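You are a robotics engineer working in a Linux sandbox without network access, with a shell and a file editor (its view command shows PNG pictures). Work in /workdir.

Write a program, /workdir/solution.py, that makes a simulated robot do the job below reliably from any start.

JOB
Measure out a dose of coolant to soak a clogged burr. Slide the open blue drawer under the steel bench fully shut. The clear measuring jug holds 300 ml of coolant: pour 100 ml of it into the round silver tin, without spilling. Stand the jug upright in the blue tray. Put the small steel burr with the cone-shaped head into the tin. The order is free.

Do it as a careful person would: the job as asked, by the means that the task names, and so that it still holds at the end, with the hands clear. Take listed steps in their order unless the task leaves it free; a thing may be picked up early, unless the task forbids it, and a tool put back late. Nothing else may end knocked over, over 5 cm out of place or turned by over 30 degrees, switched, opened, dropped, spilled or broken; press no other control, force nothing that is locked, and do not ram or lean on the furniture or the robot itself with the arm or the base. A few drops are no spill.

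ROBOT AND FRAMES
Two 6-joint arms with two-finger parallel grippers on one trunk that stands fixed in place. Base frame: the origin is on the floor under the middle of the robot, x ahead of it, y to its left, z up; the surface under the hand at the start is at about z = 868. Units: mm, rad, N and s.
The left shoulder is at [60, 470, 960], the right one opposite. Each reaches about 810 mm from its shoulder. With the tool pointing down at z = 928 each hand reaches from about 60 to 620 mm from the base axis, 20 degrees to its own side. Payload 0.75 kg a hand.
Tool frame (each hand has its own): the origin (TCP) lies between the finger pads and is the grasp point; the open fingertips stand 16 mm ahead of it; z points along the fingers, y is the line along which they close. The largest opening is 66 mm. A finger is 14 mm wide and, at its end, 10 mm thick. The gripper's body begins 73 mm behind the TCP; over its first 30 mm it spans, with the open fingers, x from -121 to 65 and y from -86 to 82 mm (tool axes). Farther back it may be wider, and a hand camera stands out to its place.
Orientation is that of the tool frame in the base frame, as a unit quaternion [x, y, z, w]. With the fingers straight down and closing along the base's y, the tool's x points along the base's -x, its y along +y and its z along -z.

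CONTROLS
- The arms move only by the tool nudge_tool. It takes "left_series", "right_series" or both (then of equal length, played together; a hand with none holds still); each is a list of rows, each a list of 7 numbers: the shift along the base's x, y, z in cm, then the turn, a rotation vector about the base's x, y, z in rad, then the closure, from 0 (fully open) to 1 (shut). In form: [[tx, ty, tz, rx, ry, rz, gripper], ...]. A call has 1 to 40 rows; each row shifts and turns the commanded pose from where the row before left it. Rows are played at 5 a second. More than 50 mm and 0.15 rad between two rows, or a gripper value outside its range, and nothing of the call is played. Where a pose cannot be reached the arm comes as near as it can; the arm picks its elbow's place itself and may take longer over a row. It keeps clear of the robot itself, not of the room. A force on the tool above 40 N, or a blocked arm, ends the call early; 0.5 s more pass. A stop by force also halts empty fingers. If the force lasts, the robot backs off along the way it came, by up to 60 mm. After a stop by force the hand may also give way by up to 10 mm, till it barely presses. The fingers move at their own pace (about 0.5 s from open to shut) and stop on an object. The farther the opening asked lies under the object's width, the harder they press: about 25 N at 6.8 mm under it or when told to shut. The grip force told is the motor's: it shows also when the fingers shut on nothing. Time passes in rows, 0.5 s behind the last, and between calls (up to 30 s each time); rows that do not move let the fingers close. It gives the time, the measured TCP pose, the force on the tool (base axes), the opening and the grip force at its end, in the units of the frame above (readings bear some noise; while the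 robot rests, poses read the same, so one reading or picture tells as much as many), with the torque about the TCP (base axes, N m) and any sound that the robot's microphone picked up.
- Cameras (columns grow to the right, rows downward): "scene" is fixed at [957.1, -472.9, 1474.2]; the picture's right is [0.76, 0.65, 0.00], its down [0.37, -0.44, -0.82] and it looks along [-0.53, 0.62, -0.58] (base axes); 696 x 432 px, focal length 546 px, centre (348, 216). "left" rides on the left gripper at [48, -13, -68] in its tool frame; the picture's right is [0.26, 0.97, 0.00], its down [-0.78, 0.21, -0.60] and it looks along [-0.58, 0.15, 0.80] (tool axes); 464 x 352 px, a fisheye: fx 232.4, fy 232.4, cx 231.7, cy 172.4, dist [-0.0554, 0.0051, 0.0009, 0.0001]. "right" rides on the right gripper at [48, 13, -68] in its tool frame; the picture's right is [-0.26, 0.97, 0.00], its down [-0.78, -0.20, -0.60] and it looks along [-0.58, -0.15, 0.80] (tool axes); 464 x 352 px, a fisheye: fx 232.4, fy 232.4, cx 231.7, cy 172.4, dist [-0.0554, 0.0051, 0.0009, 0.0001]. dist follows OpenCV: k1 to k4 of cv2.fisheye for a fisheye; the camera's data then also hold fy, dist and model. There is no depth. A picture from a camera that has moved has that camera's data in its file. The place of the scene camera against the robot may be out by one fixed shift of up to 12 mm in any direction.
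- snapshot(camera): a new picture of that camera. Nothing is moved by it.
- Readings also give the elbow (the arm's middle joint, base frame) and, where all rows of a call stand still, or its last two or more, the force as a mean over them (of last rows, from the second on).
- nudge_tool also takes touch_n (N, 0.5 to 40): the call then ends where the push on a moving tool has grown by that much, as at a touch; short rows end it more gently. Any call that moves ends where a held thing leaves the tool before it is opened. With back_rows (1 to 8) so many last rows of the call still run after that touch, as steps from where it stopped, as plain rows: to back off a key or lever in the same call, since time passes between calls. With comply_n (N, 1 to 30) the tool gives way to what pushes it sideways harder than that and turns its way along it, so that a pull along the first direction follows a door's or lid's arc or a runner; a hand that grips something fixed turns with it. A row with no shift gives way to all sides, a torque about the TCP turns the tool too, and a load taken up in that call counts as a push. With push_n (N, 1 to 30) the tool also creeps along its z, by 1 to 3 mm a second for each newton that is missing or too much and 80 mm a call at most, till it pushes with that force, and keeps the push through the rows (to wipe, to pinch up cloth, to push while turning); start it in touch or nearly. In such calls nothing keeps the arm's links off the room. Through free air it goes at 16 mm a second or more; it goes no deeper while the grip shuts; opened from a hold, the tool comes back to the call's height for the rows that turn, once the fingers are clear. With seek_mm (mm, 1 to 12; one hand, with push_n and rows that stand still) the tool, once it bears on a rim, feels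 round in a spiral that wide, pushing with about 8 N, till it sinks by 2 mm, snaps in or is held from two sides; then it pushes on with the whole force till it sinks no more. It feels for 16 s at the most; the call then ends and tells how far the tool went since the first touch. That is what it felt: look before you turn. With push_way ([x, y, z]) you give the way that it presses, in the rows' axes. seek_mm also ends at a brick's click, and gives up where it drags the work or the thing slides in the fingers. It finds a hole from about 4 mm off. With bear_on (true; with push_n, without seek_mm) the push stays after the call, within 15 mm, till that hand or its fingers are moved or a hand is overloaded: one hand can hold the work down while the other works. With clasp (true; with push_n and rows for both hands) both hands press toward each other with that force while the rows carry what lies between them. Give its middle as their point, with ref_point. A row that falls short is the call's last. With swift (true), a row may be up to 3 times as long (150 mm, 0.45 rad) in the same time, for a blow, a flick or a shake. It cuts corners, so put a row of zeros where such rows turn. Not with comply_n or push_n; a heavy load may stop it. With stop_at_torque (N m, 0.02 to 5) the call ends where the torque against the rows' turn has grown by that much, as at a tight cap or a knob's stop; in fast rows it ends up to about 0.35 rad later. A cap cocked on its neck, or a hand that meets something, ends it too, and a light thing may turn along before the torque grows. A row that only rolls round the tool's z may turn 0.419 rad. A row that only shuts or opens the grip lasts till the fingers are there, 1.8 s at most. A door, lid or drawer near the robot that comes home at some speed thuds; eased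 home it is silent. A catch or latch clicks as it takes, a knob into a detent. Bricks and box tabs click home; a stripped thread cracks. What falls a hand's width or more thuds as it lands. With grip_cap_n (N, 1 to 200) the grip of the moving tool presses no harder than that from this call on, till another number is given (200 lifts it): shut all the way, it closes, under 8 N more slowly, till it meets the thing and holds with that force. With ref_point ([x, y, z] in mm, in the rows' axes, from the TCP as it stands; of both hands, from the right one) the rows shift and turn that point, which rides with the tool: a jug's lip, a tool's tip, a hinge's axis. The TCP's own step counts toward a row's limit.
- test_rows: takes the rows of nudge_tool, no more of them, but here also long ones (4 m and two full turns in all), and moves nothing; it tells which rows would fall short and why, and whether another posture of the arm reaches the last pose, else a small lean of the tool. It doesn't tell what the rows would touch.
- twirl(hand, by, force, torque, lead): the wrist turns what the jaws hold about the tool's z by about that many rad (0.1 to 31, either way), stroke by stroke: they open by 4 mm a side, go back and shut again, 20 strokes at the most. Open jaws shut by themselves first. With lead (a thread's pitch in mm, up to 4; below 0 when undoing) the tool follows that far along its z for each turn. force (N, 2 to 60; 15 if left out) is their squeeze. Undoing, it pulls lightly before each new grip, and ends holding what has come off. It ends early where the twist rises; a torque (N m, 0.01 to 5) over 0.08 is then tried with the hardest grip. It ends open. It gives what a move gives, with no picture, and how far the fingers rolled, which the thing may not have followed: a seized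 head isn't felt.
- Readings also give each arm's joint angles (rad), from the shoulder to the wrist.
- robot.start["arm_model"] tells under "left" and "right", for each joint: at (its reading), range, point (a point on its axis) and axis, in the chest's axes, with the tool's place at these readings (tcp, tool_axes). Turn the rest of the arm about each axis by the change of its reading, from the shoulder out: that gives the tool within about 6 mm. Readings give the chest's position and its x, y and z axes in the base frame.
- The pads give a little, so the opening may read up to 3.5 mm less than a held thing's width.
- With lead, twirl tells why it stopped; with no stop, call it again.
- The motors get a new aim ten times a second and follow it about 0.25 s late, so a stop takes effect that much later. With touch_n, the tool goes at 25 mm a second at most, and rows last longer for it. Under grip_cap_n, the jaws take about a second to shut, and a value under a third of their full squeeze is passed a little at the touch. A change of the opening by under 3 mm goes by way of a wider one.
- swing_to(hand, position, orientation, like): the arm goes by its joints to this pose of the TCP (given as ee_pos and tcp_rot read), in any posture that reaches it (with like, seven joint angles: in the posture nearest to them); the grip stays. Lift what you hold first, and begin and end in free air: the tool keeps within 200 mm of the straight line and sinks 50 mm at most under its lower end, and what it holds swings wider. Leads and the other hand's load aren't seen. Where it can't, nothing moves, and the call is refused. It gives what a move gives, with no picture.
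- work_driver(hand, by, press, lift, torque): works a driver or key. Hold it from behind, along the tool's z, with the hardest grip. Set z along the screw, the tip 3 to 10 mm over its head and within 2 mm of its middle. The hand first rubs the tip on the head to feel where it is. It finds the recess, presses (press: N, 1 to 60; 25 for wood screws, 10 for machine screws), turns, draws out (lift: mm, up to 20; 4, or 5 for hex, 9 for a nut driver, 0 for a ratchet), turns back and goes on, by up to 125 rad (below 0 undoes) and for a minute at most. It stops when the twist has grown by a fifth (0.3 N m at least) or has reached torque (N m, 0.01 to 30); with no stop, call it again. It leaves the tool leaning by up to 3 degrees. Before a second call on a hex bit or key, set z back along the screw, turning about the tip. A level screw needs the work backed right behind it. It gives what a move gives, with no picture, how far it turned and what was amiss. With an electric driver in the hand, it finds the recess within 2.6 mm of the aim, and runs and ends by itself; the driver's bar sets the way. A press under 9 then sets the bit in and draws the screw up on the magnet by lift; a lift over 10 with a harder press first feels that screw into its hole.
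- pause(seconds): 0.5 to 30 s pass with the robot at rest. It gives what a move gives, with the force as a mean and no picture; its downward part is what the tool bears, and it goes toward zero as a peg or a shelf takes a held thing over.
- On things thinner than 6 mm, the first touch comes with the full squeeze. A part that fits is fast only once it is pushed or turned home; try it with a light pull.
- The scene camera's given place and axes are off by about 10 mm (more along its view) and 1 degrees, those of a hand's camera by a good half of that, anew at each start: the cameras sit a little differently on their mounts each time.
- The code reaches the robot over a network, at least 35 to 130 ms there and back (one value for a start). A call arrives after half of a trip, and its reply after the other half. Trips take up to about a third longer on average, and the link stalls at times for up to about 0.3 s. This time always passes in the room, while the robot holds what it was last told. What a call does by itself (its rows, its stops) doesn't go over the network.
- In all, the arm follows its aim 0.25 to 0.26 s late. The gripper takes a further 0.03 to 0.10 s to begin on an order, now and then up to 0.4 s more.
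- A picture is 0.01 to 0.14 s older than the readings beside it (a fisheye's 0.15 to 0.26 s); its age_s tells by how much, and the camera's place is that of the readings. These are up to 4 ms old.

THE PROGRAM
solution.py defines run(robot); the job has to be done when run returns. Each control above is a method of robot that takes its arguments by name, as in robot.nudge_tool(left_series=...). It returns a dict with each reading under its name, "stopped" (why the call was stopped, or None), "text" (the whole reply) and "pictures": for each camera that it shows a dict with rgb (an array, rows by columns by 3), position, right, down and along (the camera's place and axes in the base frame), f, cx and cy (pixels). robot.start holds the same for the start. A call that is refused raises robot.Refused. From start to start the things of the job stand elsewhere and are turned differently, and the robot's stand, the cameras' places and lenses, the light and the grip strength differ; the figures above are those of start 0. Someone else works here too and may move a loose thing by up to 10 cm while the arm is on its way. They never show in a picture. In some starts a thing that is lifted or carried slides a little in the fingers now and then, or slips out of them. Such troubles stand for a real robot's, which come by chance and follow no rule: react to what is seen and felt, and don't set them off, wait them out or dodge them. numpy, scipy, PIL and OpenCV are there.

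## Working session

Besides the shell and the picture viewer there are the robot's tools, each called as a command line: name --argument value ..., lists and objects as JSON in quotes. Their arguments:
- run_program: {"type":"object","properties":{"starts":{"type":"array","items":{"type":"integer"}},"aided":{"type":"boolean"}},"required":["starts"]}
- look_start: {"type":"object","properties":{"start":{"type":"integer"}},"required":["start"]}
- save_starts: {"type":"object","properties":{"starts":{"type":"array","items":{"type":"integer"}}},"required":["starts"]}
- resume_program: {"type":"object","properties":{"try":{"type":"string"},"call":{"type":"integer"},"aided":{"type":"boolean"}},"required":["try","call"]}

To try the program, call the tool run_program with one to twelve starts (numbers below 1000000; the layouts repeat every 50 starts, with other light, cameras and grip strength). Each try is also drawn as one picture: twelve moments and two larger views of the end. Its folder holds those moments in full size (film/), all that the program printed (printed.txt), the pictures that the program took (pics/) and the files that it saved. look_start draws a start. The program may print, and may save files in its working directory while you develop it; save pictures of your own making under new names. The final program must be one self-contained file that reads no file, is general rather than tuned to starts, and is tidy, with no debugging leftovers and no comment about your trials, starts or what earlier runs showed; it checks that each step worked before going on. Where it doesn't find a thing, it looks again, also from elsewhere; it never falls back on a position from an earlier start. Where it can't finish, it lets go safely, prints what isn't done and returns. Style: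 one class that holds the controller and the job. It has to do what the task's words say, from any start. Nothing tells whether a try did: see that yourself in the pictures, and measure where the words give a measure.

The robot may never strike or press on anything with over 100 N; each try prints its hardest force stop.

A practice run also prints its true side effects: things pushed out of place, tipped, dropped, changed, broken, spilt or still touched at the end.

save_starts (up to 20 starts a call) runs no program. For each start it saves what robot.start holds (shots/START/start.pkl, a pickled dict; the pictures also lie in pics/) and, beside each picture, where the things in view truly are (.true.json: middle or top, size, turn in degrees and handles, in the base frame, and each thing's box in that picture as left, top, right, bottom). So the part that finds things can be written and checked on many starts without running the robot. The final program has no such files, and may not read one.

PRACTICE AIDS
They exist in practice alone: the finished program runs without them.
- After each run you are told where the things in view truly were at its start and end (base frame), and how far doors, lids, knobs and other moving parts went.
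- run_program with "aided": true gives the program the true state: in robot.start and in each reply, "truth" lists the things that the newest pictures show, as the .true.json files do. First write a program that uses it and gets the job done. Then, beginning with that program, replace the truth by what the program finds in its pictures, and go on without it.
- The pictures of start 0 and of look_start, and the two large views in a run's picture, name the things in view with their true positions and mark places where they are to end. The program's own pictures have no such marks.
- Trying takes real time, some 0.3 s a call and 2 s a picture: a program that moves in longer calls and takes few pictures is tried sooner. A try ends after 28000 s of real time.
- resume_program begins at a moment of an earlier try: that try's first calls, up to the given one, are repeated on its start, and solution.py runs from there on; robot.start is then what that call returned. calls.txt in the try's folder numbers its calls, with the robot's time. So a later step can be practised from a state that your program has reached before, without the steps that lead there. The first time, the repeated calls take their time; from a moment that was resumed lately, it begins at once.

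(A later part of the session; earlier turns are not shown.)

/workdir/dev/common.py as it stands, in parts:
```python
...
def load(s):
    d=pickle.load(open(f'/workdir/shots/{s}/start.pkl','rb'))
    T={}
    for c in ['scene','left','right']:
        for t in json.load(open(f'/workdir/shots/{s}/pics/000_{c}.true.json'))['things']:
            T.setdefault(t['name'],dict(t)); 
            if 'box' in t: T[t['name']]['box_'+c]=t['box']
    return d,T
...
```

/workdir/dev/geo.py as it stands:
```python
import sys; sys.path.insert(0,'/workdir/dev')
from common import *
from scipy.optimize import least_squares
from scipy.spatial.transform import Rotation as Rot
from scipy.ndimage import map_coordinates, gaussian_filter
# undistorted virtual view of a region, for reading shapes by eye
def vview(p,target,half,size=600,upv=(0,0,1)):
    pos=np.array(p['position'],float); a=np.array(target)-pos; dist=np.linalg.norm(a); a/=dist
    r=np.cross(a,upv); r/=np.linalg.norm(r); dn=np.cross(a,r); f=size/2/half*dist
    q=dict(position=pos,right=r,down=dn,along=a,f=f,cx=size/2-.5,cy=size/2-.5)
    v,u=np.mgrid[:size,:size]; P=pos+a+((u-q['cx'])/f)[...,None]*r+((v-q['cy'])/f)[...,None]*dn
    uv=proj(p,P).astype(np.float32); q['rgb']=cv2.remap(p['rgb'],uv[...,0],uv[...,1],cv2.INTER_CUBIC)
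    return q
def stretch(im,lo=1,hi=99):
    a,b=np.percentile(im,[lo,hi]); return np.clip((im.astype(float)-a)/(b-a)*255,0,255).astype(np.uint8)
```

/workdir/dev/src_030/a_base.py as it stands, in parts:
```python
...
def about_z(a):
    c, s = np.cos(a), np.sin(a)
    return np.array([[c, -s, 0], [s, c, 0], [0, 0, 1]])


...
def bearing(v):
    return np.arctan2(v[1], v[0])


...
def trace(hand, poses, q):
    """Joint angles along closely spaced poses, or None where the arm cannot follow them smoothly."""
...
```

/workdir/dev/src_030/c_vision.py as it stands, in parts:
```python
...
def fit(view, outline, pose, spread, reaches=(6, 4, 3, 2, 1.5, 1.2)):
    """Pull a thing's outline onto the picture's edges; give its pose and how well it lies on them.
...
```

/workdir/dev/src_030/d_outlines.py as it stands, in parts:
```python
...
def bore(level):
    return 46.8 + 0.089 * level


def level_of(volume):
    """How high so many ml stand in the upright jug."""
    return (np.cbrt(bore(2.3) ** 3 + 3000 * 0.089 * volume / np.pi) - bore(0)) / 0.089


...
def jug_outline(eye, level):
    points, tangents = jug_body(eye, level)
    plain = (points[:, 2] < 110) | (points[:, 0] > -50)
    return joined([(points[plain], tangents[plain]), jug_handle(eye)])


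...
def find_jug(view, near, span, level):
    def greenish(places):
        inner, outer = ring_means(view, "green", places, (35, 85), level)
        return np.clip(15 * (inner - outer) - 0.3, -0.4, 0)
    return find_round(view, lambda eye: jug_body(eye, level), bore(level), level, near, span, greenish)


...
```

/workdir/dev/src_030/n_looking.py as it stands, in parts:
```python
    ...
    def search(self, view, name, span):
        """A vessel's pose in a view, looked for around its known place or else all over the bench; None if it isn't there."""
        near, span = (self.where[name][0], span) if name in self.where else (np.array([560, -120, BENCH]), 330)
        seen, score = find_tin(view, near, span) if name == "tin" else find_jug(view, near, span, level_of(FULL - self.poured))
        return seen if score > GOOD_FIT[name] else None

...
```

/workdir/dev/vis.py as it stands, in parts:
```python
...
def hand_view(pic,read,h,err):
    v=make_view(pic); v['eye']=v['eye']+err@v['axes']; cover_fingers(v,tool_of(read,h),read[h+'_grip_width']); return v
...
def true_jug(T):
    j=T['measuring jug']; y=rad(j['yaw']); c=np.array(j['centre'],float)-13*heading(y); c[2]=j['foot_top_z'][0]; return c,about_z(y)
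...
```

```bash
cd /workdir/dev; cat > j8.py <<'E'
from vis import *
import glob,re
vol=lambda l: np.pi*(bore(l)**3-bore(2.3)**3)/(3*0.089)/1000
rows=[]
for r in sorted(glob.glob('/workdir/runs/029_*')+glob.glob('/workdir/runs/031_*')+glob.glob('/workdir/runs/028_*')):
    L=pickle.load(open(r+'/log.pkl','rb')); tr=open(r+'/trace.txt').read()
    m=re.search(r'holds about (\d+)',open(r+'/printed.txt').read())
    if not m: continue
    dose=float(m.group(1)); ns={int(x) for x in re.findall(r'^ *(\d+) .*< (?:last_look|spot \[\w+,view,jug\])',tr,re.M)}
    n1=max(int(x) for x in re.findall(r'^ *(\d+) .*< gauge',tr,re.M)); res={0:[],1:[]}
    for e in L:
        if e['n'] in ns and e['mount'][e['cam']] is not None:
            after=e['n']>n1; v=hand_view(e['pic'],e['read'],e['cam'],e['mount'][e['cam']]); J=true_jug(e['T'])
            if np.linalg.norm(v['eye']-J[0])>420: continue
            lv=level_of(300-100*after); seen,sc=find_jug(v,J[0],40,lv)
            if sc<0.5: continue
            seen=seen[0],seen[1]@about_z(bearing(J[1][:,0])-bearing(seen[1][:,0]))
            best=[]
            for l in np.arange(lv-4,lv+4.1,0.5):
                p,s=fit(v,lambda eye:jug_outline(eye,l),seen,np.array([10,10,10,.05,.05,.08]),(3,2,1.5,1.2)); best.append((s,l))
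            s,l=np.array(best).T; w=np.exp((s-s.max())/0.01); res[int(after)].append(vol(w@l/w.sum()))
    if res[0] and res[1]: rows.append((dose,np.median(res[0]),np.median(res[1]),len(res[0]),len(res[1])))
R=np.array(rows); print(len(R),'tin reading',R[:,0].mean().round(1),'jug before',R[:,1].mean().round(1),R[:,1].std().round(1),'after',R[:,2].mean().round(1),R[:,2].std().round(1),'slope',np.polyfit(R[:,0],R[:,2],1).round(2))
E
timeout 550 python j8.py
```

```text
31 tin reading 100.2 jug before 296.5 3.1 after 212.1 4.6 slope [ -0.3 245.2]
```

```bash
cd /workdir; ls; ls src dev; wc -l src/*.py
```

```text
__pycache__
dev
pics
runs
shots
solution.py
src
start0
dev:
a.png
b.png
b1.py
boxfit.py
build.sh
c1.pkl
c1.py
c2.pkl
c2.py
c3.py
c4.pkl
c4.py
c5.py
c6.py
c7.py
c8.py
c9.py
common.py
cut.sh
dbg.py
e2.py
e3.py
e4.py
e5.py
e6.py
e7.py
e8.py
e_tmp.py
ed.py
f1.py
fake.py
g1.py
g2.py
g3.py
g4.py
g5.py
g6.py
g7.py
geo.py
h0.py
h1.py
h2.py
h3.py
h4.py
i1.py
i2.py
i3.py
i4.py
i5.py
j1.py
j2.py
j3.py
j4.py
j5.py
j6.py
j7.py
j8.py
jug.png
kin.py
l1.py
l2.py
lib0.py
ll.py
m0.png
m1.png
m2.png
m3.png
m4.png
m5.png
m6.png
mounts.pkl
p1.py
p2.py
p3.py
p4.py
p5.py
p6.py
p7.py
plan0.py
r1.py
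slides.py
src_019
src_024
src_025
src_026
src_027
src_028
src_029
src_030
t1.py
t10.py
t11.py
t2.py
t3.py
t4.py
t5.py
t6.py
t7.py
t8.py
t9.py
tin.png
tr.sh
v1.py
v2.py
v3.py
vis.py
x1.py
x10.py
x11.py
x12.py
x13.py
x14.py
x15.py
x2.py
x3.py
x4.py
x5.py
x6.py
x7.py
x8.py
x9.py
y1.py
y2.py
y3.py
y4.py
z1.py

src:
a_base.py
b_shapes.py
c_vision.py
d_outlines.py
e_find.py
f_grips.py
m_motion.py
n_looking.py
o_drawer_burr.py
p_jug.py
r_job.py
z_run.py
  220 src/a_base.py
   39 src/b_shapes.py
  107 src/c_vision.py
  184 src/d_outlines.py
  143 src/e_find.py
   86 src/f_grips.py
  205 src/m_motion.py
  165 src/n_looking.py
  182 src/o_drawer_burr.py
  416 src/p_jug.py
   40 src/r_job.py
    4 src/z_run.py
 1791 total
```

```bash
cd /workdir; cat src/a_base.py src/b_shapes.py src/c_vision.py
```

```text
"""Shut the drawer, put the burr into the tin, pour 100 ml of coolant, stand the jug in the tray."""
from collections import namedtuple
from itertools import groupby, islice, product

import cv2
import numpy as np
from scipy.spatial.distance import cdist
from scipy.spatial.transform import Rotation

rad = np.radians
UP = np.array([0.0, 0.0, 1.0])
HANDS = ("left", "right")
OTHER = {"left": "right", "right": "left"}
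BENCH = 880.0
DRAWER_TOP = 835
TIN_BORE, TIN_DEPTH = 41.5, 47.7
TRAY_FLOOR = 4.0
FULL, DOSE, ENOUGH, TOO_MUCH = 300.0, 100.0, 95.0, 115.0
LIFT, OVER = 28.0, 72.0     # how high the jug is carried beside the things, and over them
STRIP = 190.0               # how far from the bench's edge the jug is best kept, short of the things farther back
JUG_WEIGHT = 4.0            # in N, full
PLATE = (175.0, 835.0)      # front edge and top of the plate that the arms stand on


# ---------------------------------------------------------------- rotations

def turn(vector):
    return cv2.Rodrigues(np.asarray(vector, float))[0]


def turn_of(matrix):
    return Rotation.from_matrix(matrix).as_rotvec()


def about_y(a):
    c, s = np.cos(a), np.sin(a)
    return np.array([[c, 0, s], [0, 1, 0], [-s, 0, c]])


def about_z(a):
    c, s = np.cos(a), np.sin(a)
    return np.array([[c, -s, 0], [s, c, 0], [0, 0, 1]])


def heading(a):
    return np.array([np.cos(a), np.sin(a), 0.0])


def bearing(v):
    return np.arctan2(v[1], v[0])


def wrap(a):
    return (a + np.pi) % (2 * np.pi) - np.pi


def unit(v):
    return v / (np.linalg.norm(v, axis=-1, keepdims=True) + 1e-9)


def tool_axes(azimuth, lean, roll=0.0):
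    """Tool frame whose fingers lean from straight down toward an azimuth."""
    return about_z(azimuth) @ about_y(np.pi - lean) @ about_z(roll)


def compose(a, b):
    """The pose b, given in the frame of the pose a, in the base frame. A pose is (position, axes)."""
    return a[0] + a[1] @ b[0], a[1] @ b[1]


def invert(a):
    return -a[0] @ a[1], a[1].T


def shifted(pose, by):
    return pose[0] + by, pose[1]


def blend(a, b, t):
    """The pose at the share t of the way between two poses."""
    return a[0] + (b[0] - a[0]) * t, turn(turn_of(b[1] @ a[1].T) * t) @ a[1]


# ---------------------------------------------------------------- the arms

SHOULDER = {"left": np.array([60.0, 470.0, 960.0]), "right": np.array([60.0, -470.0, 960.0])}
SENSE = {"left": -1, "right": 1}
UPPER_ARM = np.array([59.6, 0.0, 300.0])
FOREARM, HAND = 300.0, 199.8
LOW = rad([-80, -70, 24, -150, 9, -170])        # the working range, inside the joints' own
HIGH = rad([110, 66, 150, 150, 122, 170])
STRETCHED = rad(54)         # the elbow, below which an arm cannot move the jug freely
JAMMING = rad(48)           # the elbow, below which the joints' friction reads as a large force
BURDEN = 12.3               # the most that a shoulder is asked to lift, in N m
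OFFSET_SPREAD = rad([1.3, 1.3, 1.5, 2.5, 1.8, 2.5])
TILT_NOISE = {"tin": rad(2.5), "jug": rad(1.5)}
SLOT = {"left": slice(0, 6), "right": slice(6, 12), "tin": slice(12, 14), "jug": slice(14, 16)}


def chain(hand, q):
    """Joint axes, a point on each of them, and the tool's pose."""
    s = SENSE[hand]
    waist = about_z(s * q[0])
    upper = waist @ about_y(q[1])
    fore = upper @ about_y(q[2])
    rolled = fore @ about_z(s * q[3])
    axes = rolled @ about_y(q[4]) @ about_z(s * q[5])
    elbow = SHOULDER[hand] + upper @ UPPER_ARM
    wrist = elbow + FOREARM * fore[:, 2]
    lines = np.array([s * UP, waist[:, 1], waist[:, 1], s * fore[:, 2], rolled[:, 1], s * axes[:, 2]])
    points = np.array([SHOULDER[hand], SHOULDER[hand], elbow, wrist, wrist, wrist])
    return lines, points, (wrist + HAND * axes[:, 2], axes)


def forward(hand, q):
    return chain(hand, q)[2]


def inverse(hand, pose):
    """Joint angles for a pose, with the elbow up and the wrist bent down; None if there are none."""
    position, axes = pose
    s = SENSE[hand]
    w = position - HAND * axes[:, 2] - SHOULDER[hand]
    upper, kink = np.linalg.norm(UPPER_ARM), np.arctan2(UPPER_ARM[0], UPPER_ARM[2])
    cosine = (w @ w - upper ** 2 - FOREARM ** 2) / (2 * upper * FOREARM)
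    if abs(cosine) > 1:
        return None
    bend, waist = np.arccos(cosine), bearing(w)
    lift = (np.arctan2(np.hypot(w[0], w[1]), w[2]) - kink
            - np.arctan2(FOREARM * np.sin(bend), upper + FOREARM * cosine))
    m = (about_z(waist) @ about_y(lift + bend + kink)).T @ axes
    q = np.array([s * waist, lift, bend + kink, s * np.arctan2(m[1, 2], m[0, 2]),
                  np.arccos(np.clip(m[2, 2], -1, 1)), s * np.arctan2(m[2, 1], -m[2, 0])])
    return q if leeway(q) > 0 else None


def leeway(q):
    """The least angle that any joint has left, a stretched elbow's counting less; -1 for a pose out of reach."""
    if q is None:
        return -1.0
    elbow = np.interp(q[2], [LOW[2], STRETCHED, rad(80), HIGH[2]], [0, 0.08, 0.3, 1.5])
    return min(elbow, *(q - LOW), *(HIGH - q))


def hoisted(hand, q, height):
    """Joint angles with the tool about so much higher and turned as before, shoulder and elbow both lifting it."""
    if q is None:
        return None
    _, points, tool = chain(hand, q)
    lift = np.array([0, 1, 0.4, 0, 0, 0]) * height / (np.linalg.norm(points[3] - points[0]) + 110)
    return inverse(hand, shifted(tool, chain(hand, q - lift)[1][3] - points[3]))


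def stairs(path):
    """A path on which a stretched arm's shoulder and elbow lift together and then lower together, step by step.

    Sliding against each other there, their friction would read as a force that stops the arm.
    """
    def jams(k):
        return min(path[k - 1][2], path[k][2]) < JAMMING and np.prod((path[k] - path[k - 1])[1:3]) <= 0

    steps = [path[0]]
    for jammed, run in groupby(range(1, len(path)), jams):
        run = np.array([steps[-1], *(path[k] for k in run)])
        size = np.max(np.abs(run[-1] - run[0])[1:3] / rad([5, 9]))
        if not jammed or size < 0.3:
            steps += list(run[1:])
            continue
        for share in np.linspace(0, len(run) - 1, int(size) + 2)[1:]:
            end = np.array([np.interp(share, np.arange(len(run)), column) for column in run.T])
            top = (steps[-1] + end) / 2
            top[1:3] = np.minimum(steps[-1], end)[1:3] - rad([0.8, 1.8])
            steps += [top, end]
    return steps


def trace(hand, poses, q):
    """Joint angles along closely spaced poses, or None where the arm cannot follow them smoothly."""
    path = []
    for pose in poses:
        before, q = q, inverse(hand, pose)
        if q is None or np.abs(q - before).max() > 1.2:
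            return None
        path.append(q)
    return path


def joint_line(a, b):
    return list(np.linspace(a, b, int(np.abs(b - a).max() / 0.08) + 2)[1:])


def straight(a, b, step=20.0, twist=0.12):
    count = int(max(np.linalg.norm(b[0] - a[0]) / step, np.linalg.norm(turn_of(b[1] @ a[1].T)) / twist)) + 1
    return [blend(a, b, k / count) for k in range(1, count + 1)]


def wrist_of(tool):
    return tool[0] - HAND * tool[1][:, 2]


def swung(hand, tool, out, waist, yaw):
    """A pose of the tool with the wrist farther out, the arm turned at its waist and the hand about the wrist."""
    arm, axes = wrist_of(tool) - SHOULDER[hand], about_z(waist + yaw) @ tool[1]
    return SHOULDER[hand] + about_z(waist) @ (arm + out * heading(bearing(arm))) + HAND * axes[:, 2], axes


def swing(hand, start, goal, bulge):
    """Poses of the tool, all as high and as tilted as the goal, that swing round from the start's place to it.

    Halfway they stray from the even course by bulge: outward in mm, and at the waist and the wrist in rad.
    """
    def polar(tool):
        arm = wrist_of(tool) - SHOULDER[hand]
        return np.array([np.hypot(arm[0], arm[1]), bearing(arm), wrap(bearing(tool[1][:, 2]) - bearing(arm))])

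    t = np.linspace(1, 0, 100)[:, None]
    poses = [swung(hand, goal, *step) for step in (polar(start) - polar(goal)) * t + 4 * t * (1 - t) * bulge]
    ends = np.array([[position, position + 60 * axes[:, 2]] for position, axes in poses])
    gone = np.r_[0, (np.linalg.norm(np.diff(ends, axis=0), axis=2).max(axis=1) + 1e-6).cumsum()]
    return [poses[k] for k in np.searchsorted(gone, np.linspace(0, gone[-1], int(gone[-1] / 20) + 2))]


# ---------------------------------------------------------------- room to move, reckoned with balls (x, y, z, radius)

FINGER = np.array([[3, 2, 12, 4], [3, 5, 2, 7], [3, 8, -12, 11], [3, 11, -30, 16], [15, 13, -54, 16], [-9, 13, -54, 16]])
GRIPPER = np.array([*([3, y, -94, 32] for y in (-62, -31, 0, 31, 62)), [56, 0, -80, 22], [-85, 0, -118, 42],
                    [0, 0, -140, 45], [0, 0, -185, 45]])
SIGHT = np.array([[47, 0, -18, 22]])      # between a hand's camera and the foot of the jug that it holds
JUG_BALLS = np.array([[0, 0, 40, 52], [0, 0, 100, 60], [-60, 0, 135, 14], [94, 0, 30, 12],
                      *([38 * np.cos(a), 38 * np.sin(a), 11, 11] for a in np.arange(8) * np.pi / 4)])


def placed(balls, pose):
    return np.column_stack([pose[0] + balls[:, :3] @ pose[1].T, balls[:, 3]])


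def arm_balls(hand, q, opening):
    _, points, tool = chain(hand, q)
    finger = FINGER + [0, opening / 2, 0, 0]
    links = np.vstack([np.linspace(points[0], points[2], 5)[2:], np.linspace(points[2], points[3], 6)[1:]])
    return np.vstack([placed(np.vstack([finger, finger * [1, -1, 1, 1], GRIPPER]), tool),
                      np.column_stack([links, np.full(len(links), 45)])])


def gap(balls, *beyond):
    """The least gap between balls and a solid, from how far their middles lie beyond its faces."""
    beyond = np.array(beyond)
    return (np.linalg.norm(np.maximum(beyond, 0), axis=0) + np.minimum(beyond.max(axis=0), 0) - balls[:, 3]).min()


def gap_to(balls, name, pose):
    x, y, z = ((balls[:, :3] - pose[0]) @ pose[1]).T
    if name == "tin":
        return gap(balls, np.hypot(x, y) - 45, z - 50)
    if name == "tray":
        return gap(balls, np.abs(x) - 200, np.abs(y) - 125, z - 40)
    if name == "jug":
        return min(gap(balls, np.hypot(x, y) - 48 - 0.085 * z, z - 145), gap(balls, np.abs(x - 13) - 87, np.abs(y) - 12, z - 145))
    return gap(balls, -x, z)


# ---------------------------------------------------------------- pictures

def blur(image, sigma):
    return cv2.GaussianBlur(image, (0, 0), sigma)


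def make_view(picture):
    """A picture with its camera, its colour channels and a field that tells how its edges run."""
    level = np.log(blur(picture["rgb"].astype(np.float32), 0.7) + 25)
    light = level.mean(axis=2)
    green = blur(level[..., 1] - (level[..., 0] + level[..., 2]) / 2, 0.8)
    slope = sum(cv2.Scharr(c, -1, 1, 0, scale=1 / 32) ** 2 - cv2.Scharr(c, -1, 0, 1, scale=1 / 32) ** 2
                + 2j * cv2.Scharr(c, -1, 1, 0, scale=1 / 32) * cv2.Scharr(c, -1, 0, 1, scale=1 / 32)
                for c in (light, 2.5 * green))
    edges = np.dstack([slope.real, slope.imag]).astype(np.float32)
    edges /= (2 * blur(np.abs(slope).astype(np.float32), 2.0) + 0.006 ** 2)[..., None]
    free = np.ones(light.shape, np.float32)
    if picture.get("model") == "fisheye":
        row, column = np.indices(light.shape)
        free[np.hypot(column - picture["cx"], row - picture["cy"]) > 0.97 * picture["f"]] = 0
    axes = Rotation.from_matrix([picture["right"], picture["down"], picture["along"]]).as_matrix()
    return dict(picture, eye=np.array(picture["position"], float), axes=axes, light=light, green=green,
                edges=edges, free=free)


def project(view, points):
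    x, y, z = np.moveaxis((points - view["eye"]) @ view["axes"].T, -1, 0)
    if view.get("model") == "fisheye":
        r = np.hypot(x, y) + 1e-9
        angle = np.arctan2(r, z)
        scale = angle * np.polyval([*view["dist"][::-1], 1], angle ** 2) / r
    else:
        scale = 1 / np.maximum(z, 1)
    return np.stack([view["f"] * scale * x + view["cx"], view.get("fy", view["f"]) * scale * y + view["cy"]], -1)


def sample(image, pixels):
    """Values of an image at pixel positions; zero outside it."""
    row = np.clip(pixels, -99, 9999).astype(np.float32).reshape(1, -1, 2)
    parts = [cv2.remap(image, row[:, k:k + 30000], None, cv2.INTER_LINEAR) for k in range(0, row.shape[1], 30000)]
    return np.hstack(parts).reshape(pixels.shape[:-1] + image.shape[2:])


def across(view, points, tangents):
    """Pixels of an outline's points, and the directions across the outline there."""
    pixels = project(view, points)
    along = unit(project(view, points + tangents) - pixels)
    return pixels, along[..., ::-1] * [1, -1]


def agreement(edges, pixels, normals):
    """How well the picture's edges run along an outline: about 1 on an edge, 0 off it."""
    field, (x, y) = sample(edges, pixels), np.moveaxis(normals, -1, 0)
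    return field[..., 0] * (x * x - y * y) + field[..., 1] * 2 * x * y


def fit(view, outline, pose, spread, reaches=(6, 4, 3, 2, 1.5, 1.2)):
    """Pull a thing's outline onto the picture's edges; give its pose and how well it lies on them.

    outline(eye) gives points and tangents in the thing's frame; spread tells how far the pose may be
    out along and about the base axes.
    """
    position, axes = pose
    offsets = np.arange(-14, 14.1, 0.5)
    gone = np.zeros(6)
    for reach in reaches:
        arms, tangents = (part @ axes.T for part in outline((view["eye"] - position) @ axes))
        pixels, normals = across(view, position + arms, tangents)
        profile = agreement(view["edges"], pixels[:, None] + offsets[:, None] * normals[:, None], normals[:, None])
        before, here, after = profile[:, :-2], profile[:, 1:-1], profile[:, 2:]
        merit = np.where((here > before) & (here >= after), here, 0) * np.exp(-0.5 * (offsets[1:-1] / reach) ** 2)
        rows, best = np.arange(len(arms)), merit.argmax(axis=1)
        a, b, c = before[rows, best], here[rows, best], after[rows, best]
        miss = offsets[1 + best] + 0.25 * (a - c) / np.minimum(a - 2 * b + c, -1e-6)
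        strength = np.clip(merit[rows, best], 0, 1)
        pull = np.stack([((project(view, position + arms + d) - pixels) * normals).sum(1) for d in np.eye(3)], 1)
        jacobian, step = np.hstack([pull, np.cross(arms, pull)]), np.zeros(6)
        for tolerance in (reach, reach / 2, reach / 3):
            weight = 0.3 * strength / (1 + ((miss - jacobian @ step) / tolerance) ** 2)
            step = np.linalg.solve(jacobian.T * weight @ jacobian + np.diag(spread ** -2.0),
                                   jacobian.T @ (weight * miss) - gone / spread ** 2)
        position, axes, gone = position + step[:3], turn(step[3:]) @ axes, gone + step
    return (position, axes), match(view, outline, (position, axes))


def match(view, outline, pose):
    """Mean agreement over the part of an outline that is in view; little in view counts against it."""
    arms, tangents = (part @ pose[1].T for part in outline((view["eye"] - pose[0]) @ pose[1]))
    pixels, normals = across(view, pose[0] + arms, tangents)
    return agreement(view["edges"], pixels, normals).sum() / max(sample(view["free"], pixels).sum(), 0.7 * len(arms))


def arc(radius, z, start=0.0, end=2 * np.pi, count=48):
    a = start + (end - start) * (np.arange(count) + 0.5) / count
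    return (np.stack([radius * np.cos(a), radius * np.sin(a), np.full(count, z)], 1),
            np.stack([-np.sin(a), np.cos(a), 0 * a], 1))


def line(a, b, count):
    a, b = np.array(a, float), np.array(b, float)
    return a + np.outer((np.arange(count) + 0.5) / count, b - a), np.tile(unit(b - a), (count, 1))


def joined(parts):
    return np.vstack([p[0] for p in parts]), np.vstack([p[1] for p in parts])
```

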